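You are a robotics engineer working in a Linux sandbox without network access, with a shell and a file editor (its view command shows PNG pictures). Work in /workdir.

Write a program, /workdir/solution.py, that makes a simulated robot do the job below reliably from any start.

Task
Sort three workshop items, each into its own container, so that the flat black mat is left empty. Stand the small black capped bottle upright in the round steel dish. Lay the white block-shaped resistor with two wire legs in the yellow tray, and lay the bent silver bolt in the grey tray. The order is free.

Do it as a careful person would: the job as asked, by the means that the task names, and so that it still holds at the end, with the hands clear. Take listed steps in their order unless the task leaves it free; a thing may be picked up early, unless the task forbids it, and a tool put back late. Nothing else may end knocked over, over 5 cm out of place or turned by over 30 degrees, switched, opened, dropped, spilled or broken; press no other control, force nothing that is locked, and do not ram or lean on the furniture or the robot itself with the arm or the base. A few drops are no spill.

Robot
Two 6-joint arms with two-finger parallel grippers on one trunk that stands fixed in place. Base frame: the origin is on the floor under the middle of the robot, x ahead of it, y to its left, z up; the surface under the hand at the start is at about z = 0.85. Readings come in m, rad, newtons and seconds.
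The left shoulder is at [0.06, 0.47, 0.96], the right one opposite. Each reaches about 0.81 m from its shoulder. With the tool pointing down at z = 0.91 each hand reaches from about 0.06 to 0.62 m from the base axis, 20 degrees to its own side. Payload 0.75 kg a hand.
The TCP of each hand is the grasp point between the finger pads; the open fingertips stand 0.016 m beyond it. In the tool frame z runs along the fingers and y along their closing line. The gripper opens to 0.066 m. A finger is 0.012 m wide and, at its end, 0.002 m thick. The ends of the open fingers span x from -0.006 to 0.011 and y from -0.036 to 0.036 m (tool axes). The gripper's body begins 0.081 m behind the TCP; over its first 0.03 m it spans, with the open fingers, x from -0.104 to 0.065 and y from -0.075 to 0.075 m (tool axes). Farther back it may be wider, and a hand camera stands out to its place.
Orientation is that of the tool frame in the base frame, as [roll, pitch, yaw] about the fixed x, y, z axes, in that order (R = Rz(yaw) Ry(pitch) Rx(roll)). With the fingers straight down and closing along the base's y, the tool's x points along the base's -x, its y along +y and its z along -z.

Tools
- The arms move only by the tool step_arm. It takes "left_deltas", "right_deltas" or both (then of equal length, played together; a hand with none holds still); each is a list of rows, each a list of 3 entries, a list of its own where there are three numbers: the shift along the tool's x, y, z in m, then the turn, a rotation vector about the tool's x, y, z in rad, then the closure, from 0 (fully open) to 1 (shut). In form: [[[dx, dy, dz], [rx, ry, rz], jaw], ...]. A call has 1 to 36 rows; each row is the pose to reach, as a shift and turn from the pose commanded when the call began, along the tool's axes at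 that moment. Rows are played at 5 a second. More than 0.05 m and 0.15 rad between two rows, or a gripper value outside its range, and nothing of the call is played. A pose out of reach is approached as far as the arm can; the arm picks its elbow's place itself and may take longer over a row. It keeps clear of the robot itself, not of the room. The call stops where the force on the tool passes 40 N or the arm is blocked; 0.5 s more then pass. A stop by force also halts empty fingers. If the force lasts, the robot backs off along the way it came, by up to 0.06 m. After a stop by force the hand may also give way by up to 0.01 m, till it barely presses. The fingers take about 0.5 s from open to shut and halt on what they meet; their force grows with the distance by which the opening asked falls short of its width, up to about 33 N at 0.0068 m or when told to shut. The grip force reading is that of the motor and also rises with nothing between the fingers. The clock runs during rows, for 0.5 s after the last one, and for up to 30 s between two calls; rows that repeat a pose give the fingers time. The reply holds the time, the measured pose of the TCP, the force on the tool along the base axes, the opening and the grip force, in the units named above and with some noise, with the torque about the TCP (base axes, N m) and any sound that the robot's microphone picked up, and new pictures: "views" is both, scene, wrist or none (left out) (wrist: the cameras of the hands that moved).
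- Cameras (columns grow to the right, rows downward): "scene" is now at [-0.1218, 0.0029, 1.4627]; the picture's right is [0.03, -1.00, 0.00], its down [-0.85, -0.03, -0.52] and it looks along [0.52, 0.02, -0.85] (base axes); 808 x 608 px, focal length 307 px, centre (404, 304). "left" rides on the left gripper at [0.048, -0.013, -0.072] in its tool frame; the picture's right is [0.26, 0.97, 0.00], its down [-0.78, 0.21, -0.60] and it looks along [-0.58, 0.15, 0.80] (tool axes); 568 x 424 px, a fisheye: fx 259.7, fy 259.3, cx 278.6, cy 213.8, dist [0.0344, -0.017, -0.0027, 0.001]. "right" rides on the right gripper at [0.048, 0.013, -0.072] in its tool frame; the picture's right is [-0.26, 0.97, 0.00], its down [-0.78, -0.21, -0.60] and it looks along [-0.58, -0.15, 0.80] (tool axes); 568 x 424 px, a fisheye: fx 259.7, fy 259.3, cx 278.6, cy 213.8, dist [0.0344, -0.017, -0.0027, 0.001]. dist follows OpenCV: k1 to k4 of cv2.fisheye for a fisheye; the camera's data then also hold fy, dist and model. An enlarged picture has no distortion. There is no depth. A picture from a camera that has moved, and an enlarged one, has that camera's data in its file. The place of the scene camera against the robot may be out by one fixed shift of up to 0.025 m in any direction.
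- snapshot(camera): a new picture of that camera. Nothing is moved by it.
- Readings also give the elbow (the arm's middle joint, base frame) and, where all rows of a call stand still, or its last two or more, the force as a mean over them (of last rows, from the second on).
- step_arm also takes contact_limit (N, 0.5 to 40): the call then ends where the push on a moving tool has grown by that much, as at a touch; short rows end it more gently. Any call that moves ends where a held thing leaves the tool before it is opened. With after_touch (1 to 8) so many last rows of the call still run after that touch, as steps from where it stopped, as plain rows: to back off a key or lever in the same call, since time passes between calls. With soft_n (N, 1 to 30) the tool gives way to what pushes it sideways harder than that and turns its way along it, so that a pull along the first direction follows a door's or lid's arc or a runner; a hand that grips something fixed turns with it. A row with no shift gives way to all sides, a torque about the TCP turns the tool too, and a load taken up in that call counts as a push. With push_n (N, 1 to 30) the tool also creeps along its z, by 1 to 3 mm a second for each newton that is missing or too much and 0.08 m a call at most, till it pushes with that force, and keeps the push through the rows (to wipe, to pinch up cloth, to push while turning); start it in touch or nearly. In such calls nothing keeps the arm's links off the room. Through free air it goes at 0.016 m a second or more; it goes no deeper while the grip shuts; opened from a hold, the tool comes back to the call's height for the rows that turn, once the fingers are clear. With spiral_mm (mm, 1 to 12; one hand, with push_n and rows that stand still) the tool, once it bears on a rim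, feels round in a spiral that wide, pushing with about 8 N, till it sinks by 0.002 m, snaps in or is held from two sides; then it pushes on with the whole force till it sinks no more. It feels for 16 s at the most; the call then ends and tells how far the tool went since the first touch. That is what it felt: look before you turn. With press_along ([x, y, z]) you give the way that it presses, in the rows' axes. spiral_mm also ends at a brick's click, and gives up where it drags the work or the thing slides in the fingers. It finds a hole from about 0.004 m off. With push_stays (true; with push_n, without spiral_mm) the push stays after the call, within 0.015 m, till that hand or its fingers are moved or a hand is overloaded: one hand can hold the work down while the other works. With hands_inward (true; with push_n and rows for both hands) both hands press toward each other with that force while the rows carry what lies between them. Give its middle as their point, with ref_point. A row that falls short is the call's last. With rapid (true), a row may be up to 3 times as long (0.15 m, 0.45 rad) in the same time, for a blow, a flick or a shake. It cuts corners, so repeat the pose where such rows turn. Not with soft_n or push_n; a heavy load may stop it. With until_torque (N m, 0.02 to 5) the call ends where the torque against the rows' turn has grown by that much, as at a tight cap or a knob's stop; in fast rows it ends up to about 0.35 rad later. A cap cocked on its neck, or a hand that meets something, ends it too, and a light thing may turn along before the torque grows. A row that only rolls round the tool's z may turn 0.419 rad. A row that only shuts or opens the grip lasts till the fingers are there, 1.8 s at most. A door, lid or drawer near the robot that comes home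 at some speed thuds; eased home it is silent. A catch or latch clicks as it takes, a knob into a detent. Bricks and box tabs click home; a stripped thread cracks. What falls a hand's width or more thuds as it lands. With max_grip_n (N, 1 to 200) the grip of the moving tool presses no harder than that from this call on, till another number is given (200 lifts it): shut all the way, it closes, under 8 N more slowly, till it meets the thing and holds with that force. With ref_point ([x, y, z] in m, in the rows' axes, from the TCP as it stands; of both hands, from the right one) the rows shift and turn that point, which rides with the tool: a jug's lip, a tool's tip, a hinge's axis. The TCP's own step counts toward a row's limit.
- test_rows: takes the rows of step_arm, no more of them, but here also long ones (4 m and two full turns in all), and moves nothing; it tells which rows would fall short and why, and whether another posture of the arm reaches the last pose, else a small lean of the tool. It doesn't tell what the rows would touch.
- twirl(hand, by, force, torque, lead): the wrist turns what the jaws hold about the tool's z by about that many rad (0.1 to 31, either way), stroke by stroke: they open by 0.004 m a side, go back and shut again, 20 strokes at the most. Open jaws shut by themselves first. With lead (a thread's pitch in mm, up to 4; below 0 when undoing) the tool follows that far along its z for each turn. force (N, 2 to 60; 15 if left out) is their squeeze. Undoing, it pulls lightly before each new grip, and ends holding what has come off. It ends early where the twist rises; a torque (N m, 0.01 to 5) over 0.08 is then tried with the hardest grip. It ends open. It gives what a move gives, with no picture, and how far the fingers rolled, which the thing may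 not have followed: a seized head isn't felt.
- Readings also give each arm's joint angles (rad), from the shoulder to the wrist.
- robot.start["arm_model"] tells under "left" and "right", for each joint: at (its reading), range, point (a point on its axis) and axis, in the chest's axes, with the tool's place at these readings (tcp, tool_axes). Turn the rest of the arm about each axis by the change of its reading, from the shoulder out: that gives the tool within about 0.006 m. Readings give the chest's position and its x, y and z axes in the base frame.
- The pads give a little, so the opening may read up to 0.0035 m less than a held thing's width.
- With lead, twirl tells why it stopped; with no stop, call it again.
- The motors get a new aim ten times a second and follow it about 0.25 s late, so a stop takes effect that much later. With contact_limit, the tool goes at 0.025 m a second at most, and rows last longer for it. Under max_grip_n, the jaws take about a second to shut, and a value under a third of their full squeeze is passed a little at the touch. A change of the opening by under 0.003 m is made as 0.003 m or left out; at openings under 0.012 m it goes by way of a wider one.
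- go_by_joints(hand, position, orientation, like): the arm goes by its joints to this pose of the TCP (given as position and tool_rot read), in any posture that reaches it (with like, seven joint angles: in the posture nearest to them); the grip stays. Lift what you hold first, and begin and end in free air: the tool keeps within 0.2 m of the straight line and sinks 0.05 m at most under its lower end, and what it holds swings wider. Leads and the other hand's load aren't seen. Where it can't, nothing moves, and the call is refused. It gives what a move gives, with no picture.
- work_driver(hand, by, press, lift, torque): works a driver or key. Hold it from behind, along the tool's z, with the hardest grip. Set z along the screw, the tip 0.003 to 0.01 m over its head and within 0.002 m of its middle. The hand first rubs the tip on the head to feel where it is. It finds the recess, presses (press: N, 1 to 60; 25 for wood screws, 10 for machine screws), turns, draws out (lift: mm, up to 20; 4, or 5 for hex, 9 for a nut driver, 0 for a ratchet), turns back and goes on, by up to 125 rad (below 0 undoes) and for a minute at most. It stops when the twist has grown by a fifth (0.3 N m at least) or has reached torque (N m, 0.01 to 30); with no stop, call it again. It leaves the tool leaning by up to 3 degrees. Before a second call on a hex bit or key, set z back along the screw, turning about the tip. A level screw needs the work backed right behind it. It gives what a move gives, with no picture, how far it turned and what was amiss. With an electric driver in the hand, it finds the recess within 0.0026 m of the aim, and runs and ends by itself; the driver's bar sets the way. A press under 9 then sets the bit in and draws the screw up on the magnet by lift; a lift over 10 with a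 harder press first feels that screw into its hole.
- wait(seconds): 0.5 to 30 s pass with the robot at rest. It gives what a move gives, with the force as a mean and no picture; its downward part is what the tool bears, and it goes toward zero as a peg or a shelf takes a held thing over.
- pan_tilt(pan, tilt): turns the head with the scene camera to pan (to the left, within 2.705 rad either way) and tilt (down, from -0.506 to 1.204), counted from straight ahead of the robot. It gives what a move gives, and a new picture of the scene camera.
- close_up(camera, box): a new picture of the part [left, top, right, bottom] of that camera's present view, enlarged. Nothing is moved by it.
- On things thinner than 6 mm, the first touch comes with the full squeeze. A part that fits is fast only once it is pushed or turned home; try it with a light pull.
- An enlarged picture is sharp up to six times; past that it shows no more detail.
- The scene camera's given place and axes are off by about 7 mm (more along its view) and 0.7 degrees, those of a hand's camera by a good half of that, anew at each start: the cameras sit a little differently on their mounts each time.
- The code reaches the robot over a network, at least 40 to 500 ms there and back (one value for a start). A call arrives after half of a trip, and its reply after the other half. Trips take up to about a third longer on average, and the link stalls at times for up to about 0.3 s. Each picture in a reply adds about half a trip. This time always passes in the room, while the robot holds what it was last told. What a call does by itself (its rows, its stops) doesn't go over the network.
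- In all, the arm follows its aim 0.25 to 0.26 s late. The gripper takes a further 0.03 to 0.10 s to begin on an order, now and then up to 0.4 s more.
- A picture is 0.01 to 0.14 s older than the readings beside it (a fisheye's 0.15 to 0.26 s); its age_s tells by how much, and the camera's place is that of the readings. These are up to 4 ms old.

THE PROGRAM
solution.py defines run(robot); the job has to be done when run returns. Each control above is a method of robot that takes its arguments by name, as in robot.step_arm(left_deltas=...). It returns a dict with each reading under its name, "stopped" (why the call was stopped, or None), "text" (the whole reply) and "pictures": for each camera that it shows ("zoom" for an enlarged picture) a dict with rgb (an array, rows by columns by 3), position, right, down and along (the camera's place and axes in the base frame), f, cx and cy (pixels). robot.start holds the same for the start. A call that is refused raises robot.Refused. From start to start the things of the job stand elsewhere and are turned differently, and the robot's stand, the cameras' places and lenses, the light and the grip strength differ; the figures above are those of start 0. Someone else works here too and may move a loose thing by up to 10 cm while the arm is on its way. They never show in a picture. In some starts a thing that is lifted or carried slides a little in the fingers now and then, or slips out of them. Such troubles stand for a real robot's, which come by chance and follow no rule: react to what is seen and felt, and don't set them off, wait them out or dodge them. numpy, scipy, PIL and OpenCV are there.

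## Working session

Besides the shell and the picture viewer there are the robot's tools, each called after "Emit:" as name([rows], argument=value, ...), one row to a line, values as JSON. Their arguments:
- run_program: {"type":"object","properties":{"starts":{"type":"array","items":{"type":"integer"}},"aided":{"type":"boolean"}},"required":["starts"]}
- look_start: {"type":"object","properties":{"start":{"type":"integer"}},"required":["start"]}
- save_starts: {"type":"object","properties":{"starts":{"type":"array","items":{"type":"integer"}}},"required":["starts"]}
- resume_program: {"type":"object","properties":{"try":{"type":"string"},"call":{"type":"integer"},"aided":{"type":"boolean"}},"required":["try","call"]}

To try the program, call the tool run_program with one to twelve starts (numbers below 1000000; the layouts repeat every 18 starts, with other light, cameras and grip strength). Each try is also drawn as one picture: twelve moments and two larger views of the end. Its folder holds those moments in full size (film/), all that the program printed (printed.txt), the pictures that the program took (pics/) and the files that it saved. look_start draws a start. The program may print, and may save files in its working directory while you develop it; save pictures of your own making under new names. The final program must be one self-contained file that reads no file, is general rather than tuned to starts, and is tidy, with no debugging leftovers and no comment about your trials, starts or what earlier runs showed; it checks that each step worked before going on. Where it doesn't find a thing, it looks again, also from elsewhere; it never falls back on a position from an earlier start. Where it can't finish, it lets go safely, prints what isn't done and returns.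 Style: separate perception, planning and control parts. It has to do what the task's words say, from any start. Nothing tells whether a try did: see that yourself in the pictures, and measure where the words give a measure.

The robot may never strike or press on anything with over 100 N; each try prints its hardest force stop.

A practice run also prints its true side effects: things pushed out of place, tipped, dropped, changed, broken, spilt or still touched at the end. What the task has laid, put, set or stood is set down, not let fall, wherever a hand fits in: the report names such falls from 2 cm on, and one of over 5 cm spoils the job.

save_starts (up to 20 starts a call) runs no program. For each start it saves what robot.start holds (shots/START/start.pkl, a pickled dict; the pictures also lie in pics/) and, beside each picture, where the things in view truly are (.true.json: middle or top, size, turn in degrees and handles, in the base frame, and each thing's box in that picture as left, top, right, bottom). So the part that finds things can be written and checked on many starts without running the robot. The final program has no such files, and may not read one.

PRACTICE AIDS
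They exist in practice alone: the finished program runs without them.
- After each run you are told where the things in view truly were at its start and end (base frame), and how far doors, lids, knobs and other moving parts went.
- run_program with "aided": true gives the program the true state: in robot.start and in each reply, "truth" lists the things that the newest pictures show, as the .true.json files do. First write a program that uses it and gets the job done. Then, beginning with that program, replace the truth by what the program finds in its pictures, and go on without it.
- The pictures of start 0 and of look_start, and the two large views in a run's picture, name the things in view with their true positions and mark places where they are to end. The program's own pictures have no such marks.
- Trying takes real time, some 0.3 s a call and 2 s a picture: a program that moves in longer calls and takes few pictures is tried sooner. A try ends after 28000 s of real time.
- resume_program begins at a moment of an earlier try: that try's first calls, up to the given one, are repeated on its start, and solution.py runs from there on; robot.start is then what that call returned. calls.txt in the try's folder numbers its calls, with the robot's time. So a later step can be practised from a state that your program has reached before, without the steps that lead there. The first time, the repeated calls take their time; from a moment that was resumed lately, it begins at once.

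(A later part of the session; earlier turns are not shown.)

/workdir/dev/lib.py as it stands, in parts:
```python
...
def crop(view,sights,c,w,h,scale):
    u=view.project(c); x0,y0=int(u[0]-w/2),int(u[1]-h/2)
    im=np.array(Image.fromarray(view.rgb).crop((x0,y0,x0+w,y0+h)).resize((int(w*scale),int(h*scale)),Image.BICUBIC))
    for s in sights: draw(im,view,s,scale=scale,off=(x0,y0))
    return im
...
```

Emit:
run_program(starts=[142,143,144,145,146,147,148,149,150,151,152,153])

```text
start 142: the program ran to its end; ended at 243 s after 118 calls; force stops 0; side effects: none; picture: runs/022_start142/film.png
truly, at the start (base frame, m): flux bottle middle [0.45, -0.02, 0.887], turned -90.0 degrees; dish top [0.411, 0.232, 0.864], turned -88.0 degrees; power resistor middle [0.383, -0.029, 0.863], turned 0.0 degrees; parts tray top [0.46, -0.23, 0.852], turned -90.0 degrees; bent bolt middle [0.4, -0.085, 0.863], turned -90.0 degrees; scrap tray top [0.348, -0.342, 0.852], turned -178.0 degrees; capacitor middle [0.447, -0.202, 0.857], turned -98.0 degrees; brass standoff middle [0.444, -0.254, 0.854], turned -70.0 degrees; flux bottle cap middle [0.45, -0.02, 0.911], turned -90.0 degrees; scrap tray middle [0.348, -0.342, 0.86], turned -178.0 degrees; parts tray middle [0.46, -0.23, 0.86], turned -90.0 degrees; control knob middle [0.475, -0.258, 0.86], turned -90.0 degrees; capacitor middle [0.475, -0.2, 0.857], turned -85.0 degrees; new carbon filter middle [0.41, -0.05, 0.854], turned -90.0 degrees; desoldering braid middle [0.561, -0.278, 0.854], turned 25.0 degrees; steel parts dish middle [0.411, 0.232, 0.871], turned -88.0 degrees
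truly, at the end (base frame, m): flux bottle middle [0.409, 0.231, 0.892], turned -76.0 degrees; dish top [0.411, 0.232, 0.864], turned -88.0 degrees; power resistor middle [0.461, -0.231, 0.856], turned -95.0 degrees; parts tray top [0.46, -0.23, 0.852], turned -90.0 degrees; bent bolt middle [0.347, -0.345, 0.856], turned -92.0 degrees; scrap tray top [0.348, -0.342, 0.852], turned -178.0 degrees; scrap tray middle [0.348, -0.342, 0.86], turned -178.0 degrees; case lid middle [0.415, 0.68, 0.853], turned -78.0 degrees; board brush middle [0.416, -0.69, 0.858], turned -10.0 degrees; brass wool middle [0.538, -0.585, 0.871], slid to -0.0 (shut 0.0, open 0.012); flux bottle cap middle [0.409, 0.231, 0.916], turned -76.0 degrees; brass wool pot middle [0.538, -0.585, 0.865], turned -90.0 degrees; steel parts dish middle [0.411, 0.232, 0.871], turned -88.0 degrees; brass standoff middle [0.444, -0.254, 0.854], turned -70.0 degrees; probe lead middle [0.587, 0.495, 0.863]; spliced wire middle [0.52, -0.721, 0.852], turned -82.0 degrees
truly, parts that move: brass wool slides from 0 (shut) to 12 (open) mm: -0 at the start, -0 to -0 on the way, -0 at the end; ribbon cable turns from 0 (shut) to 40 (open) degrees: -0 at the start, -0 to -0 on the way, -0 at the end; output board turns from 0 (shut) to 40 (open) degrees: 0 at the start, 0 to 0 on the way, 0 at the end; mode dial turns from 0 (shut) to 270 (open) degrees: 0 at the start, 0 to 0 on the way, 0 at the end; wire loom turns from 0 (shut) to 40 (open) degrees: 0 at the start, 0 to 0 on the way, 0 at the end; ribbon cable turns from 0 (shut) to 40 (open) degrees: -0 at the start, -0 to -0 on the way, -0 at the end; ribbon cable turns from 0 (shut) to 40 (open) degrees: -0 at the start, -0 to -0 on the way, -0 at the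 end; wire loom turns from 0 (shut) to 40 (open) degrees: 0 at the start, 0 to 0 on the way, 0 at the end
Done: all three items are in their containers.

start 143: the program ran to its end; ended at 220 s after 111 calls; force stops 0; side effects: none; picture: runs/022_start143/film.png
truly, at the start (base frame, m): flux bottle middle [0.4, -0.02, 0.887], turned -90.0 degrees; dish top [0.299, 0.215, 0.864], turned -34.0 degrees; power resistor middle [0.325, -0.025, 0.863], turned -90.0 degrees; parts tray top [0.396, -0.311, 0.852], turned -168.0 degrees; bent bolt middle [0.35, -0.085, 0.863], turned -90.0 degrees; scrap tray top [0.235, -0.331, 0.852], turned 167.0 degrees; flux bottle cap middle [0.4, -0.02, 0.911], turned -90.0 degrees; new carbon filter middle [0.36, -0.05, 0.854], turned -90.0 degrees; ribbon cable middle [0.51, 0.012, 0.911], turned to -0.0 degrees (shut 0.0, open 40.0); ribbon cable middle [0.469, 0.05, 0.866], turned to -0.0 degrees (shut 0.0, open 40.0); steel parts dish middle [0.299, 0.215, 0.871], turned -34.0 degrees; scrap tray middle [0.235, -0.331, 0.86], turned 167.0 degrees; wire loom middle [0.539, -0.022, 0.885], turned to 0.0 degrees (shut 0.0, open 40.0); wire loom middle [0.545, -0.018, 0.892], turned to 0.0 degrees (shut 0.0, open 40.0); wire loom middle [0.533, -0.028, 0.875], turned to -0.0 degrees (shut 0.0, open 40.0); brass standoff middle [0.369, -0.301, 0.854], turned -148.0 degrees
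truly, at the end (base frame, m): flux bottle middle [0.3, 0.215, 0.892], turned -81.0 degrees; dish top [0.299, 0.215, 0.864], turned -34.0 degrees; power resistor middle [0.394, -0.311, 0.856], turned -173.0 degrees; parts tray top [0.396, -0.311, 0.852], turned -168.0 degrees; bent bolt middle [0.239, -0.326, 0.856], turned 73.0 degrees; scrap tray top [0.235, -0.331, 0.852], turned 167.0 degrees; case lid middle [0.365, 0.68, 0.853], turned -78.0 degrees; scrap tray middle [0.235, -0.331, 0.86], turned 167.0 degrees; control knob middle [0.372, -0.332, 0.86], turned -168.0 degrees; board brush middle [0.366, -0.69, 0.858], turned -10.0 degrees; brass wool middle [0.488, -0.585, 0.871], slid to -0.0 (shut 0.0, open 0.012); brass wool pot middle [0.488, -0.585, 0.865], turned -90.0 degrees; brass standoff middle [0.369, -0.301, 0.854], turned -148.0 degrees; parts tray middle [0.396, -0.311, 0.86], turned -168.0 degrees; capacitor middle [0.429, -0.32, 0.857], turned -163.0 degrees; capacitor middle [0.421, -0.293, 0.857], turned -176.0 degrees
truly, parts that move: ribbon cable turns from 0 (shut) to 40 (open) degrees: -0 at the start, -0 to -0 on the way, -0 at the end; ribbon cable turns from 0 (shut) to 40 (open) degrees: -0 at the start, -0 to -0 on the way, -0 at the end; wire loom turns from 0 (shut) to 40 (open) degrees: 0 at the start, 0 to 0 on the way, 0 at the end; wire loom turns from 0 (shut) to 40 (open) degrees: 0 at the start, 0 to 0 on the way, 0 at the end; wire loom turns from 0 (shut) to 40 (open) degrees: -0 at the start, -0 to -0 on the way, -0 at the end; brass wool slides from 0 (shut) to 12 (open) mm: -0 at the start, -0 to -0 on the way, -0 at the end; wire loom turns from 0 (shut) to 40 (open) degrees: -0 at the start, -0 to -0 on the way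, -0 at the end; output board turns from 0 (shut) to 40 (open) degrees: 0 at the start, 0 to 0 on the way, 0 at the end
Done: all three items are in their containers.

start 144: the program ran to its end; ended at 220 s after 154 calls; force stops 0; side effects: none; picture: runs/022_start144/film.png
truly, at the start (base frame, m): flux bottle middle [0.4, 0.18, 0.887], turned -90.0 degrees; dish top [0.361, 0.398, 0.864], turned -83.0 degrees; power resistor middle [0.325, 0.175, 0.863], turned -90.0 degrees; parts tray top [0.414, -0.067, 0.852], turned -87.0 degrees; bent bolt middle [0.388, 0.115, 0.863], turned 81.0 degrees; scrap tray top [0.273, -0.112, 0.852], turned -31.0 degrees; scrap tray middle [0.273, -0.112, 0.86], turned -31.0 degrees; capacitor middle [0.4, -0.04, 0.857], turned -95.0 degrees; flux bottle cap middle [0.4, 0.18, 0.911], turned -90.0 degrees; parts tray middle [0.414, -0.067, 0.86], turned -87.0 degrees; brass standoff middle [0.399, -0.092, 0.854], turned -67.0 degrees; capacitor middle [0.428, -0.036, 0.857], turned -82.0 degrees; control knob middle [0.43, -0.094, 0.86], turned -87.0 degrees; new carbon filter middle [0.36, 0.15, 0.854], turned -90.0 degrees; desoldering braid middle [0.511, -0.078, 0.854], turned 25.0 degrees; ribbon cable middle [0.51, 0.212, 0.911], turned to -0.0 degrees (shut 0.0, open 40.0)
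truly, at the end (base frame, m): flux bottle middle [0.361, 0.397, 0.892], turned -60.0 degrees; dish top [0.361, 0.398, 0.864], turned -83.0 degrees; power resistor middle [0.414, -0.07, 0.856], turned -93.0 degrees; parts tray top [0.414, -0.067, 0.852], turned -87.0 degrees; bent bolt middle [0.275, -0.109, 0.856], turned 57.0 degrees; scrap tray top [0.269, -0.112, 0.852], turned -31.0 degrees; flux bottle cap middle [0.361, 0.397, 0.916], turned -60.0 degrees; steel parts dish middle [0.361, 0.398, 0.871], turned -83.0 degrees; board brush middle [0.366, -0.49, 0.858], turned -10.0 degrees; spliced wire middle [0.47, -0.521, 0.852], turned -82.0 degrees; battery middle [0.492, 0.442, 0.857], turned 7.0 degrees; battery middle [0.488, 0.412, 0.857], turned -10.0 degrees; used carbon filter middle [0.566, -0.61, 0.954], turned -90.0 degrees; probe lead middle [0.537, 0.545, 0.863]; brass wool middle [0.488, -0.385, 0.871], slid to -0.0 (shut 0.0, open 0.012); brass wool pot middle [0.488, -0.385, 0.865], turned -90.0 degrees
truly, parts that move: ribbon cable turns from 0 (shut) to 40 (open) degrees: -0 at the start, -0 to -0 on the way, -0 at the end; brass wool slides from 0 (shut) to 12 (open) mm: -0 at the start, -0 to -0 on the way, -0 at the end; fume fan switch turns from -12 (shut) to 12 (open) degrees: -12 at the start, -12 to -12 on the way, -12 at the end; output board turns from 0 (shut) to 40 (open) degrees: 0 at the start, 0 to 0 on the way, 0 at the end; wire loom turns from 0 (shut) to 40 (open) degrees: -0 at the start, -0 to -0 on the way, -0 at the end; wire loom turns from 0 (shut) to 40 (open) degrees: 0 at the start, 0 to 0 on the way, 0 at the end; ribbon cable turns from 0 (shut) to 40 (open) degrees: -0 at the start, -0 to -0 on the way, -0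 at the end; ribbon cable turns from 0 (shut) to 40 (open) degrees: -0 at the start, -0 to -0 on the way, -0 at the end
Done: all three items are in their containers.

start 145: the program ran to its end; ended at 179 s after 119 calls; force stops 0; side effects: none; picture: runs/022_start145/film.png
truly, at the start (base frame, m): flux bottle middle [0.4, 0.03, 0.887], turned -90.0 degrees; dish top [0.338, 0.227, 0.864], turned -79.0 degrees; power resistor middle [0.309, -0.025, 0.863], turned 78.0 degrees; parts tray top [0.397, -0.223, 0.852], turned -103.0 degrees; bent bolt middle [0.384, -0.03, 0.863], turned 109.0 degrees; scrap tray top [0.294, -0.272, 0.852], turned 92.0 degrees; flux bottle cap middle [0.4, 0.03, 0.911], turned -90.0 degrees; capacitor middle [0.391, -0.193, 0.857], turned -111.0 degrees; new carbon filter middle [0.36, 0.0, 0.854], turned -90.0 degrees; parts tray middle [0.397, -0.223, 0.86], turned -103.0 degrees; brass standoff middle [0.376, -0.243, 0.854], turned -83.0 degrees; capacitor middle [0.419, -0.197, 0.857], turned -98.0 degrees; scrap tray middle [0.294, -0.272, 0.86], turned 92.0 degrees; control knob middle [0.405, -0.254, 0.86], turned -103.0 degrees; ribbon cable middle [0.51, 0.062, 0.911], turned to -0.0 degrees (shut 0.0, open 40.0); steel parts dish middle [0.338, 0.227, 0.871], turned -79.0 degrees
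truly, at the end (base frame, m): flux bottle middle [0.338, 0.232, 0.892], turned -75.0 degrees; dish top [0.338, 0.227, 0.864], turned -79.0 degrees; power resistor middle [0.4, -0.225, 0.856], turned 77.0 degrees; parts tray top [0.397, -0.223, 0.852], turned -103.0 degrees; bent bolt middle [0.293, -0.272, 0.856], turned 177.0 degrees; scrap tray top [0.294, -0.272, 0.852], turned 92.0 degrees; board brush middle [0.366, -0.64, 0.858], turned -10.0 degrees; brass wool middle [0.488, -0.535, 0.871], slid to -0.0 (shut 0.0, open 0.012); brass wool pot middle [0.488, -0.535, 0.865], turned -90.0 degrees; scrap tray middle [0.294, -0.272, 0.86], turned 92.0 degrees; case lid middle [0.365, 0.73, 0.853], turned -78.0 degrees; flux bottle cap middle [0.338, 0.232, 0.916], turned -75.0 degrees; spliced wire middle [0.47, -0.671, 0.852], turned -82.0 degrees; probe lead middle [0.537, 0.545, 0.863]; control knob middle [0.405, -0.254, 0.86], turned -103.0 degrees; solder dispenser middle [0.556, -0.405, 0.858], turned 10.0 degrees
truly, parts that move: ribbon cable turns from 0 (shut) to 40 (open) degrees: -0 at the start, -0 to -0 on the way, -0 at the end; output board turns from 0 (shut) to 40 (open) degrees: 0 at the start, 0 to 0 on the way, 0 at the end; brass wool slides from 0 (shut) to 12 (open) mm: -0 at the start, -0 to -0 on the way, -0 at the end; ribbon cable turns from 0 (shut) to 40 (open) degrees: -0 at the start, -0 to -0 on the way, -0 at the end; ribbon cable turns from 0 (shut) to 40 (open) degrees: -0 at the start, -0 to -0 on the way, -0 at the end; mode dial turns from 0 (shut) to 270 (open) degrees: 0 at the start, 0 to 0 on the way, 0 at the end; wire loom turns from 0 (shut) to 40 (open) degrees: -0 at the start, -0 to -0 on the way, -0 at the end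; wire loom turns from 0 (shut) to 40 (open) degrees: 0 at the start, 0 to 0 on the way, 0 at the end
Done: all three items are in their containers.

start 146: the program ran to its end; ended at 163 s after 113 calls; force stops 0; side effects: none; picture: runs/022_start146/film.png
truly, at the start (base frame, m): flux bottle middle [0.45, -0.02, 0.887], turned -90.0 degrees; dish top [0.36, 0.136, 0.864], turned 40.0 degrees; power resistor middle [0.387, -0.034, 0.863], turned 164.0 degrees; parts tray top [0.348, -0.193, 0.852], turned -104.0 degrees; bent bolt middle [0.4, -0.085, 0.863], turned -90.0 degrees; scrap tray top [0.35, -0.324, 0.852], turned -60.0 degrees; flux bottle cap middle [0.45, -0.02, 0.911], turned -90.0 degrees; steel parts dish middle [0.36, 0.136, 0.871], turned 40.0 degrees; new carbon filter middle [0.41, -0.05, 0.854], turned -90.0 degrees; ribbon cable middle [0.519, 0.05, 0.866], turned to -0.0 degrees (shut 0.0, open 40.0); capacitor middle [0.342, -0.163, 0.857], turned -112.0 degrees; brass standoff middle [0.327, -0.213, 0.854], turned -84.0 degrees; ribbon cable middle [0.56, 0.012, 0.911], turned to -0.0 degrees (shut 0.0, open 40.0); control knob middle [0.356, -0.224, 0.86], turned -104.0 degrees; parts tray middle [0.348, -0.193, 0.86], turned -104.0 degrees; capacitor middle [0.37, -0.168, 0.857], turned -99.0 degrees
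truly, at the end (base frame, m): flux bottle middle [0.364, 0.135, 0.892], turned -90.0 degrees; dish top [0.36, 0.136, 0.864], turned 40.0 degrees; power resistor middle [0.351, -0.194, 0.856], turned -110.0 degrees; parts tray top [0.348, -0.193, 0.852], turned -104.0 degrees; bent bolt middle [0.355, -0.324, 0.856], turned 27.0 degrees; scrap tray top [0.35, -0.324, 0.852], turned -60.0 degrees; scrap tray middle [0.35, -0.324, 0.86], turned -60.0 degrees; case lid middle [0.415, 0.68, 0.853], turned -78.0 degrees; board brush middle [0.416, -0.69, 0.858], turned -10.0 degrees; brass wool middle [0.538, -0.585, 0.871], slid to -0.0 (shut 0.0, open 0.012); brass wool pot middle [0.538, -0.585, 0.865], turned -90.0 degrees; control knob middle [0.356, -0.224, 0.86], turned -104.0 degrees; brass standoff middle [0.327, -0.213, 0.854], turned -84.0 degrees; probe lead middle [0.587, 0.495, 0.863]; spliced wire middle [0.52, -0.722, 0.852], turned -82.0 degrees; solder dispenser middle [0.606, -0.455, 0.858], turned 10.0 degrees
truly, parts that move: ribbon cable turns from 0 (shut) to 40 (open) degrees: -0 at the start, -0 to -0 on the way, -0 at the end; ribbon cable turns from 0 (shut) to 40 (open) degrees: -0 at the start, -0 to -0 on the way, -0 at the end; brass wool slides from 0 (shut) to 12 (open) mm: -0 at the start, -0 to -0 on the way, -0 at the end; ribbon cable turns from 0 (shut) to 40 (open) degrees: -0 at the start, -0 to -0 on the way, -0 at the end; output board turns from 0 (shut) to 40 (open) degrees: 0 at the start, 0 to 0 on the way, 0 at the end; wire loom turns from 0 (shut) to 40 (open) degrees: 0 at the start, 0 to 0 on the way, 0 at the end; wire loom turns from 0 (shut) to 40 (open) degrees: -0 at the start, -0 to -0 on the way, -0 at the end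; wire loom turns from 0 (shut) to 40 (open) degrees: 0 at the start, 0 to 0 on the way, 0 at the end
Done: all three items are in their containers.

start 147: the program ran to its end; ended at 201 s after 127 calls; force stops 0; side effects: none; picture: runs/022_start147/film.png
truly, at the start (base frame, m): flux bottle middle [0.45, 0.13, 0.887], turned -90.0 degrees; dish top [0.391, 0.34, 0.864], turned 92.0 degrees; power resistor middle [0.367, 0.135, 0.863], turned -81.0 degrees; parts tray top [0.459, -0.018, 0.852], turned 7.0 degrees; bent bolt middle [0.4, 0.065, 0.863], turned -90.0 degrees; scrap tray top [0.329, -0.09, 0.852], turned -25.0 degrees; flux bottle cap middle [0.45, 0.13, 0.911], turned -90.0 degrees; scrap tray middle [0.329, -0.09, 0.86], turned -25.0 degrees; steel parts dish middle [0.391, 0.34, 0.871], turned 92.0 degrees; new carbon filter middle [0.41, 0.1, 0.854], turned -90.0 degrees; ribbon cable middle [0.519, 0.2, 0.866], turned to -0.0 degrees (shut 0.0, open 40.0); ribbon cable middle [0.56, 0.162, 0.911], turned to -0.0 degrees (shut 0.0, open 40.0); capacitor middle [0.433, -0.034, 0.857], turned -1.0 degrees; capacitor middle [0.427, -0.006, 0.857], turned 12.0 degrees; parts tray middle [0.459, -0.018, 0.86], turned 7.0 degrees; brass standoff middle [0.485, -0.031, 0.854], turned 27.0 degrees
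truly, at the end (base frame, m): flux bottle middle [0.39, 0.338, 0.892], turned -44.0 degrees; dish top [0.391, 0.34, 0.864], turned 92.0 degrees; power resistor middle [0.464, -0.014, 0.856], turned 2.0 degrees; parts tray top [0.459, -0.018, 0.852], turned 7.0 degrees; bent bolt middle [0.324, -0.091, 0.856], turned -116.0 degrees; scrap tray top [0.329, -0.09, 0.852], turned -25.0 degrees; flux bottle cap middle [0.39, 0.338, 0.916], turned -44.0 degrees; board brush middle [0.416, -0.54, 0.858], turned -10.0 degrees; steel parts dish middle [0.391, 0.34, 0.871], turned 92.0 degrees; spliced wire middle [0.52, -0.572, 0.852], turned -82.0 degrees; brass wool middle [0.538, -0.435, 0.871], slid to -0.0 (shut 0.0, open 0.012); brass wool pot middle [0.538, -0.435, 0.865], turned -90.0 degrees; battery middle [0.542, 0.392, 0.857], turned 7.0 degrees; used carbon filter middle [0.616, -0.66, 0.954], turned -90.0 degrees; battery middle [0.538, 0.362, 0.857], turned -10.0 degrees; probe lead middle [0.587, 0.495, 0.863]
truly, parts that move: ribbon cable turns from 0 (shut) to 40 (open) degrees: -0 at the start, -0 to -0 on the way, -0 at the end; ribbon cable turns from 0 (shut) to 40 (open) degrees: -0 at the start, -0 to -0 on the way, -0 at the end; brass wool slides from 0 (shut) to 12 (open) mm: -0 at the start, -0 to -0 on the way, -0 at the end; ribbon cable turns from 0 (shut) to 40 (open) degrees: -0 at the start, -0 to -0 on the way, -0 at the end; output board turns from 0 (shut) to 40 (open) degrees: 0 at the start, 0 to 0 on the way, 0 at the end; wire loom turns from 0 (shut) to 40 (open) degrees: -0 at the start, -0 to -0 on the way, -0 at the end; wire loom turns from 0 (shut) to 40 (open) degrees: 0 at the start, 0 to 0 on the way, 0 at the end; mode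 dial turns from 0 (shut) to 270 (open) degrees: 0 at the start, 0 to 0 on the way, 0 at the end
Looking again: the bottle is not in the fingers.
Done: all three items are in their containers.

start 148: the program ran to its end; ended at 190 s after 118 calls; force stops 0; side effects: none; picture: runs/022_start148/film.png
truly, at the start (base frame, m): flux bottle middle [0.5, -0.02, 0.887], turned -90.0 degrees; dish top [0.427, 0.204, 0.864], turned -87.0 degrees; power resistor middle [0.425, -0.025, 0.863], turned -90.0 degrees; parts tray top [0.502, -0.242, 0.852], turned 82.0 degrees; bent bolt middle [0.45, -0.085, 0.863], turned -90.0 degrees; scrap tray top [0.39, -0.306, 0.852], turned -62.0 degrees; case lid middle [0.465, 0.68, 0.853], turned -78.0 degrees; scrap tray middle [0.39, -0.306, 0.86], turned -62.0 degrees; control knob middle [0.491, -0.212, 0.86], turned 82.0 degrees; capacitor middle [0.483, -0.27, 0.857], turned 87.0 degrees; new carbon filter middle [0.46, -0.05, 0.854], turned -90.0 degrees; flux bottle cap middle [0.5, -0.02, 0.911], turned -90.0 degrees; parts tray middle [0.502, -0.242, 0.86], turned 82.0 degrees; capacitor middle [0.511, -0.272, 0.857], turned 74.0 degrees; stubby screwdriver middle [0.67, 0.74, 0.866], turned 10.0 degrees; small pliers middle [0.689, 0.634, 0.856], turned -15.0 degrees
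truly, at the end (base frame, m): flux bottle middle [0.427, 0.203, 0.892], turned -60.0 degrees; dish top [0.427, 0.204, 0.864], turned -87.0 degrees; power resistor middle [0.504, -0.242, 0.856], turned 76.0 degrees; parts tray top [0.502, -0.242, 0.852], turned 82.0 degrees; bent bolt middle [0.397, -0.304, 0.856], turned 25.0 degrees; scrap tray top [0.39, -0.306, 0.852], turned -62.0 degrees; scrap tray middle [0.39, -0.306, 0.86], turned -62.0 degrees; case lid middle [0.465, 0.68, 0.853], turned -78.0 degrees; board brush middle [0.466, -0.69, 0.858], turned -10.0 degrees; brass wool middle [0.588, -0.585, 0.871], slid to -0.0 (shut 0.0, open 0.012); capacitor middle [0.483, -0.27, 0.857], turned 87.0 degrees; flux bottle cap middle [0.427, 0.203, 0.916], turned -60.0 degrees; brass wool pot middle [0.588, -0.585, 0.865], turned -90.0 degrees; capacitor middle [0.511, -0.272, 0.857], turned 74.0 degrees; parts tray middle [0.502, -0.242, 0.86], turned 82.0 degrees; steel parts dish middle [0.427, 0.204, 0.871], turned -87.0 degrees
truly, parts that move: output board turns from 0 (shut) to 40 (open) degrees: 0 at the start, 0 to 0 on the way, 0 at the end; brass wool slides from 0 (shut) to 12 (open) mm: -0 at the start, -0 to -0 on the way, -0 at the end; ribbon cable turns from 0 (shut) to 40 (open) degrees: -0 at the start, -0 to -0 on the way, -0 at the end; wire loom turns from 0 (shut) to 40 (open) degrees: -0 at the start, -0 to -0 on the way, -0 at the end; wire loom turns from 0 (shut) to 40 (open) degrees: 0 at the start, 0 to 0 on the way, 0 at the end; wire loom turns from 0 (shut) to 40 (open) degrees: 0 at the start, 0 to 0 on the way, 0 at the end; wire loom turns from 0 (shut) to 40 (open) degrees: 0 at the start, 0 to 0 on the way, 0 at the end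; ribbon cable turns from 0 (shut) to 40 (open) degrees: -0 at the start, -0 to -0 on the way, -0 at the end
Done: all three items are in their containers.

start 149: the program ran to its end; ended at 242 s after 121 calls; force stops 0; side effects: none; picture: runs/022_start149/film.png
truly, at the start (base frame, m): flux bottle middle [0.4, 0.08, 0.887], turned -90.0 degrees; dish top [0.311, 0.338, 0.864], turned 88.0 degrees; power resistor middle [0.312, 0.078, 0.863], turned -33.0 degrees; parts tray top [0.434, -0.072, 0.852], turned 173.0 degrees; bent bolt middle [0.35, 0.015, 0.863], turned -90.0 degrees; scrap tray top [0.287, -0.092, 0.852], turned 102.0 degrees; scrap tray middle [0.287, -0.092, 0.86], turned 102.0 degrees; steel parts dish middle [0.311, 0.338, 0.871], turned 88.0 degrees; flux bottle cap middle [0.4, 0.08, 0.911], turned -90.0 degrees; control knob middle [0.404, -0.084, 0.86], turned 173.0 degrees; new carbon filter middle [0.36, 0.05, 0.854], turned -90.0 degrees; battery middle [0.488, 0.312, 0.857], turned -10.0 degrees; brass standoff middle [0.412, -0.053, 0.854], turned -167.0 degrees; battery middle [0.492, 0.342, 0.857], turned 7.0 degrees; parts tray middle [0.434, -0.072, 0.86], turned 173.0 degrees; ribbon cable middle [0.469, 0.15, 0.866], turned to -0.0 degrees (shut 0.0, open 40.0)
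truly, at the end (base frame, m): flux bottle middle [0.313, 0.343, 0.892], turned -75.0 degrees; dish top [0.311, 0.338, 0.864], turned 88.0 degrees; power resistor middle [0.434, -0.07, 0.856], turned -18.0 degrees; parts tray top [0.434, -0.072, 0.852], turned 173.0 degrees; bent bolt middle [0.286, -0.093, 0.856], turned -172.0 degrees; scrap tray top [0.287, -0.092, 0.852], turned 102.0 degrees; flux bottle cap middle [0.313, 0.343, 0.916], turned -75.0 degrees; board brush middle [0.366, -0.59, 0.858], turned -10.0 degrees; steel parts dish middle [0.311, 0.338, 0.871], turned 88.0 degrees; brass wool middle [0.488, -0.485, 0.871], slid to -0.0 (shut 0.0, open 0.012); brass wool pot middle [0.488, -0.485, 0.865], turned -90.0 degrees; spliced wire middle [0.47, -0.621, 0.852], turned -82.0 degrees; probe lead middle [0.537, 0.445, 0.863]; battery middle [0.492, 0.342, 0.857], turned 7.0 degrees; probe lead middle [0.537, 0.595, 0.863]; case lid middle [0.365, 0.78, 0.853], turned -78.0 degrees
truly, parts that move: ribbon cable turns from 0 (shut) to 40 (open) degrees: -0 at the start, -0 to -0 on the way, -0 at the end; output board turns from 0 (shut) to 40 (open) degrees: 0 at the start, 0 to 0 on the way, 0 at the end; brass wool slides from 0 (shut) to 12 (open) mm: -0 at the start, -0 to -0 on the way, -0 at the end; ribbon cable turns from 0 (shut) to 40 (open) degrees: -0 at the start, -0 to -0 on the way, -0 at the end; ribbon cable turns from 0 (shut) to 40 (open) degrees: -0 at the start, -0 to -0 on the way, -0 at the end; ribbon cable turns from 0 (shut) to 40 (open) degrees: 0 at the start, 0 to 0 on the way, 0 at the end; ribbon cable turns from 0 (shut) to 40 (open) degrees: -0 at the start, -0 to -0 on the way, -0 at the end; wire loom turns from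 0 (shut) to 40 (open) degrees: -0 at the start, -0 to -0 on the way, -0 at the end
Done: all three items are in their containers.

start 150: the program ran to its end; ended at 239 s after 125 calls; force stops 0; side effects: none; picture: runs/022_start150/film.png
truly, at the start (base frame, m): flux bottle middle [0.5, -0.02, 0.887], turned -90.0 degrees; dish top [0.438, 0.215, 0.864], turned 158.0 degrees; power resistor middle [0.397, -0.017, 0.863], turned 100.0 degrees; parts tray top [0.51, -0.23, 0.852], turned -90.0 degrees; bent bolt middle [0.45, -0.085, 0.863], turned -90.0 degrees; scrap tray top [0.403, -0.301, 0.852], turned -15.0 degrees; scrap tray middle [0.403, -0.301, 0.86], turned -15.0 degrees; capacitor middle [0.497, -0.202, 0.857], turned -98.0 degrees; brass standoff middle [0.494, -0.254, 0.854], turned -70.0 degrees; parts tray middle [0.51, -0.23, 0.86], turned -90.0 degrees; control knob middle [0.525, -0.258, 0.86], turned -90.0 degrees; capacitor middle [0.525, -0.2, 0.857], turned -85.0 degrees; flux bottle cap middle [0.5, -0.02, 0.911], turned -90.0 degrees; steel parts dish middle [0.438, 0.215, 0.871], turned 158.0 degrees; new carbon filter middle [0.46, -0.05, 0.854], turned -90.0 degrees; desoldering braid middle [0.611, -0.278, 0.854], turned 25.0 degrees
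truly, at the end (base frame, m): flux bottle middle [0.437, 0.209, 0.892], turned -59.0 degrees; dish top [0.438, 0.215, 0.864], turned 158.0 degrees; power resistor middle [0.513, -0.232, 0.856], turned -96.0 degrees; parts tray top [0.51, -0.23, 0.852], turned -90.0 degrees; bent bolt middle [0.399, -0.306, 0.856], turned -110.0 degrees; scrap tray top [0.403, -0.301, 0.852], turned -15.0 degrees; scrap tray middle [0.403, -0.301, 0.86], turned -15.0 degrees; case lid middle [0.465, 0.68, 0.853], turned -78.0 degrees; board brush middle [0.466, -0.69, 0.858], turned -10.0 degrees; brass wool middle [0.588, -0.585, 0.871], slid to -0.0 (shut 0.0, open 0.012); brass standoff middle [0.494, -0.254, 0.854], turned -70.0 degrees; brass wool pot middle [0.588, -0.585, 0.865], turned -90.0 degrees; flux bottle cap middle [0.437, 0.209, 0.916], turned -59.0 degrees; control knob middle [0.525, -0.258, 0.86], turned -90.0 degrees; parts tray middle [0.51, -0.23, 0.86], turned -90.0 degrees; steel parts dish middle [0.438, 0.215, 0.871], turned 158.0 degrees
truly, parts that move: brass wool slides from 0 (shut) to 12 (open) mm: -0 at the start, -0 to -0 on the way, -0 at the end; ribbon cable turns from 0 (shut) to 40 (open) degrees: -0 at the start, -0 to -0 on the way, -0 at the end; output board turns from 0 (shut) to 40 (open) degrees: 0 at the start, 0 to 0 on the way, 0 at the end; ribbon cable turns from 0 (shut) to 40 (open) degrees: -0 at the start, -0 to -0 on the way, -0 at the end; ribbon cable turns from 0 (shut) to 40 (open) degrees: -0 at the start, -0 to -0 on the way, -0 at the end; wire loom turns from 0 (shut) to 40 (open) degrees: -0 at the start, -0 to -0 on the way, -0 at the end; wire loom turns from 0 (shut) to 40 (open) degrees: 0 at the start, 0 to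 0 on the way, 0 at the end; wire loom turns from 0 (shut) to 40 (open) degrees: 0 at the start, 0 to 0 on the way, 0 at the end
Done: all three items are in their containers.

start 151: the program ran to its end; ended at 204 s after 109 calls; force stops 0; side effects: none; picture: runs/022_start151/film.png
truly, at the start (base frame, m): flux bottle middle [0.45, 0.18, 0.887], turned -90.0 degrees; dish top [0.32, 0.4, 0.864], turned 176.0 degrees; power resistor middle [0.354, 0.164, 0.863], turned -63.0 degrees; parts tray top [0.411, 0.012, 0.852], turned 78.0 degrees; bent bolt middle [0.441, 0.116, 0.863], turned -76.0 degrees; scrap tray top [0.29, 0.022, 0.852], turned 158.0 degrees; scrap tray middle [0.29, 0.022, 0.86], turned 158.0 degrees; capacitor middle [0.39, -0.014, 0.857], turned 83.0 degrees; flux bottle cap middle [0.45, 0.18, 0.911], turned -90.0 degrees; control knob middle [0.402, 0.042, 0.86], turned 78.0 degrees; parts tray middle [0.411, 0.012, 0.86], turned 78.0 degrees; capacitor middle [0.418, -0.018, 0.857], turned 70.0 degrees; steel parts dish middle [0.32, 0.4, 0.871], turned 176.0 degrees; brass standoff middle [0.432, 0.033, 0.854], turned 98.0 degrees; ribbon cable middle [0.519, 0.25, 0.866], turned to -0.0 degrees (shut 0.0, open 40.0); ribbon cable middle [0.56, 0.212, 0.911], turned to -0.0 degrees (shut 0.0, open 40.0)
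truly, at the end (base frame, m): flux bottle middle [0.32, 0.398, 0.892], turned -70.0 degrees; dish top [0.32, 0.4, 0.864], turned 176.0 degrees; power resistor middle [0.414, 0.012, 0.856], turned -102.0 degrees; parts tray top [0.411, 0.012, 0.852], turned 78.0 degrees; bent bolt middle [0.288, 0.016, 0.856], turned -112.0 degrees; scrap tray top [0.29, 0.022, 0.852], turned 158.0 degrees; flux bottle cap middle [0.32, 0.398, 0.916], turned -70.0 degrees; steel parts dish middle [0.32, 0.4, 0.871], turned 176.0 degrees; board brush middle [0.416, -0.49, 0.858], turned -10.0 degrees; spliced wire middle [0.52, -0.521, 0.852], turned -82.0 degrees; brass wool middle [0.538, -0.385, 0.871], slid to -0.0 (shut 0.0, open 0.012); battery middle [0.542, 0.442, 0.857], turned 7.0 degrees; battery middle [0.538, 0.412, 0.857], turned -10.0 degrees; brass wool pot middle [0.538, -0.385, 0.865], turned -90.0 degrees; used carbon filter middle [0.616, -0.61, 0.954], turned -90.0 degrees; fume fan switch middle [0.595, -0.61, 0.866], turned to -12.0 degrees (shut -12.0, open 12.0)
truly, parts that move: ribbon cable turns from 0 (shut) to 40 (open) degrees: -0 at the start, -0 to -0 on the way, -0 at the end; ribbon cable turns from 0 (shut) to 40 (open) degrees: -0 at the start, -0 to -0 on the way, -0 at the end; ribbon cable turns from 0 (shut) to 40 (open) degrees: -0 at the start, -0 to -0 on the way, -0 at the end; brass wool slides from 0 (shut) to 12 (open) mm: -0 at the start, -0 to -0 on the way, -0 at the end; fume fan switch turns from -12 (shut) to 12 (open) degrees: -12 at the start, -12 to -12 on the way, -12 at the end; wire loom turns from 0 (shut) to 40 (open) degrees: -0 at the start, -0 to -0 on the way, -0 at the end; mode dial turns from 0 (shut) to 270 (open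) degrees: 0 at the start, 0 to 0 on the way, 0 at the end; output board turns from 0 (shut) to 40 (open) degrees: 0 at the start, 0 to 0 on the way, 0 at the end
Done: all three items are in their containers.

start 152: the program ran to its end; ended at 246 s after 156 calls; force stops 0; side effects: none; picture: runs/022_start152/film.png
truly, at the start (base frame, m): flux bottle middle [0.4, 0.18, 0.887], turned -90.0 degrees; dish top [0.288, 0.382, 0.864], turned 99.0 degrees; power resistor middle [0.325, 0.175, 0.863], turned -90.0 degrees; parts tray top [0.338, -0.153, 0.852], turned -43.0 degrees; bent bolt middle [0.35, 0.115, 0.863], turned -90.0 degrees; scrap tray top [0.374, -0.01, 0.852], turned -118.0 degrees; scrap tray middle [0.374, -0.01, 0.86], turned -118.0 degrees; capacitor middle [0.327, -0.121, 0.857], turned -38.0 degrees; capacitor middle [0.309, -0.143, 0.857], turned -51.0 degrees; parts tray middle [0.338, -0.153, 0.86], turned -43.0 degrees; control knob middle [0.369, -0.161, 0.86], turned -43.0 degrees; brass standoff middle [0.345, -0.181, 0.854], turned -23.0 degrees; flux bottle cap middle [0.4, 0.18, 0.911], turned -90.0 degrees; new carbon filter middle [0.36, 0.15, 0.854], turned -90.0 degrees; desoldering braid middle [0.511, -0.078, 0.854], turned 25.0 degrees; steel parts dish middle [0.288, 0.382, 0.871], turned 99.0 degrees
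truly, at the end (base frame, m): flux bottle middle [0.286, 0.379, 0.892], turned -60.0 degrees; dish top [0.288, 0.382, 0.864], turned 99.0 degrees; power resistor middle [0.343, -0.153, 0.856], turned -44.0 degrees; parts tray top [0.338, -0.153, 0.852], turned -43.0 degrees; bent bolt middle [0.375, -0.011, 0.856], turned -32.0 degrees; scrap tray top [0.374, -0.01, 0.852], turned -118.0 degrees; flux bottle cap middle [0.286, 0.379, 0.916], turned -60.0 degrees; board brush middle [0.366, -0.49, 0.858], turned -10.0 degrees; steel parts dish middle [0.288, 0.382, 0.871], turned 99.0 degrees; spliced wire middle [0.47, -0.521, 0.852], turned -82.0 degrees; brass wool middle [0.488, -0.385, 0.871], slid to -0.0 (shut 0.0, open 0.012); used carbon filter middle [0.566, -0.61, 0.954], turned -90.0 degrees; brass wool pot middle [0.488, -0.385, 0.865], turned -90.0 degrees; battery middle [0.492, 0.442, 0.857], turned 7.0 degrees; battery middle [0.488, 0.412, 0.857], turned -10.0 degrees; probe lead middle [0.537, 0.545, 0.863]
truly, parts that move: brass wool slides from 0 (shut) to 12 (open) mm: -0 at the start, -0 to -0 on the way, -0 at the end; fume fan switch turns from -12 (shut) to 12 (open) degrees: -12 at the start, -12 to -12 on the way, -12 at the end; ribbon cable turns from 0 (shut) to 40 (open) degrees: -0 at the start, -0 to -0 on the way, -0 at the end; wire loom turns from 0 (shut) to 40 (open) degrees: 0 at the start, 0 to 0 on the way, 0 at the end; output board turns from 0 (shut) to 40 (open) degrees: 0 at the start, 0 to 0 on the way, 0 at the end; ribbon cable turns from 0 (shut) to 40 (open) degrees: -0 at the start, -0 to -0 on the way, -0 at the end; ribbon cable turns from 0 (shut) to 40 (open) degrees: 0 at the start, 0 to 0 on the way, 0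 at the end; wire loom turns from 0 (shut) to 40 (open) degrees: -0 at the start, -0 to -0 on the way, -0 at the end
Done: all three items are in their containers.

start 153: the program ran to its end; ended at 241 s after 139 calls; force stops 0; side effects: none; picture: runs/022_start153/film.png
truly, at the start (base frame, m): flux bottle middle [0.45, 0.08, 0.887], turned -90.0 degrees; dish top [0.344, 0.213, 0.864], turned -166.0 degrees; power resistor middle [0.384, 0.087, 0.863], turned 139.0 degrees; parts tray top [0.461, -0.187, 0.852], turned 95.0 degrees; bent bolt middle [0.4, 0.015, 0.863], turned -90.0 degrees; scrap tray top [0.305, -0.232, 0.852], turned -34.0 degrees; flux bottle cap middle [0.45, 0.08, 0.911], turned -90.0 degrees; scrap tray middle [0.305, -0.232, 0.86], turned -34.0 degrees; steel parts dish middle [0.344, 0.213, 0.871], turned -166.0 degrees; new carbon filter middle [0.41, 0.05, 0.854], turned -90.0 degrees; control knob middle [0.444, -0.16, 0.86], turned 95.0 degrees; capacitor middle [0.448, -0.218, 0.857], turned 100.0 degrees; parts tray middle [0.461, -0.187, 0.86], turned 95.0 degrees; capacitor middle [0.476, -0.214, 0.857], turned 87.0 degrees; ribbon cable middle [0.519, 0.15, 0.866], turned to -0.0 degrees (shut 0.0, open 40.0); ribbon cable middle [0.56, 0.112, 0.911], turned to -0.0 degrees (shut 0.0, open 40.0)
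truly, at the end (base frame, m): flux bottle middle [0.344, 0.217, 0.892], turned -90.0 degrees; dish top [0.344, 0.213, 0.864], turned -166.0 degrees; power resistor middle [0.464, -0.184, 0.856], turned 89.0 degrees; parts tray top [0.461, -0.187, 0.852], turned 95.0 degrees; bent bolt middle [0.312, -0.23, 0.856], turned 50.0 degrees; scrap tray top [0.305, -0.232, 0.852], turned -34.0 degrees; board brush middle [0.416, -0.59, 0.858], turned -10.0 degrees; brass wool middle [0.538, -0.485, 0.871], slid to -0.0 (shut 0.0, open 0.012); flux bottle cap middle [0.344, 0.217, 0.916], turned -90.0 degrees; brass wool pot middle [0.538, -0.485, 0.865], turned -90.0 degrees; spliced wire middle [0.52, -0.622, 0.852], turned -82.0 degrees; scrap tray middle [0.305, -0.232, 0.86], turned -34.0 degrees; case lid middle [0.415, 0.78, 0.853], turned -78.0 degrees; steel parts dish middle [0.344, 0.213, 0.871], turned -166.0 degrees; probe lead middle [0.587, 0.595, 0.863]; probe lead middle [0.587, 0.445, 0.863]
truly, parts that move: ribbon cable turns from 0 (shut) to 40 (open) degrees: -0 at the start, -0 to -0 on the way, -0 at the end; ribbon cable turns from 0 (shut) to 40 (open) degrees: -0 at the start, -0 to -0 on the way, -0 at the end; brass wool slides from 0 (shut) to 12 (open) mm: -0 at the start, -0 to -0 on the way, -0 at the end; wire loom turns from 0 (shut) to 40 (open) degrees: 0 at the start, 0 to 0 on the way, 0 at the end; wire loom turns from 0 (shut) to 40 (open) degrees: -0 at the start, -0 to -0 on the way, -0 at the end; wire loom turns from 0 (shut) to 40 (open) degrees: 0 at the start, 0 to 0 on the way, 0 at the end; wire loom turns from 0 (shut) to 40 (open) degrees: 0 at the start, 0 to 0 on the way, 0 at the end; mode dial turns from 0 (shut)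 to 270 (open) degrees: 0 at the start, 0 to 0 on the way, 0 at the end
Done: all three items are in their containers.
```

```bash
cd /workdir; cp -r src src_v4; for s in 144 152 153 147; do echo $s $(grep -c go_by_joints runs/022_start$s/calls.txt) $(grep go_by_joints runs/022_start$s/calls.txt | awk '{print $1":"$2}' | tr '\n' ' '); done; python - <<'E'
from PIL import Image
im=Image.new('RGB',(1280,1800))
for i,s in enumerate((144,152,147)):
    im.paste(Image.open(f'/workdir/runs/022_start{s}/film.png').crop((0,0,1280,600)),(0,600*i))
im.save('/tmp/m.png')
E
```

```text
144 6 2:4.6 4:10.6 49:76.9 83:123.3 114:171.5 151:219.4
152 6 2:4.4 4:10.6 51:86.5 86:140.0 115:189.8 153:244.7
153 6 2:5.6 4:11.1 44:81.0 80:144.5 107:190.4 136:239.3
147 6 2:4.6 4:9.9 26:46.9 59:110.0 90:152.6 124:200.5
```

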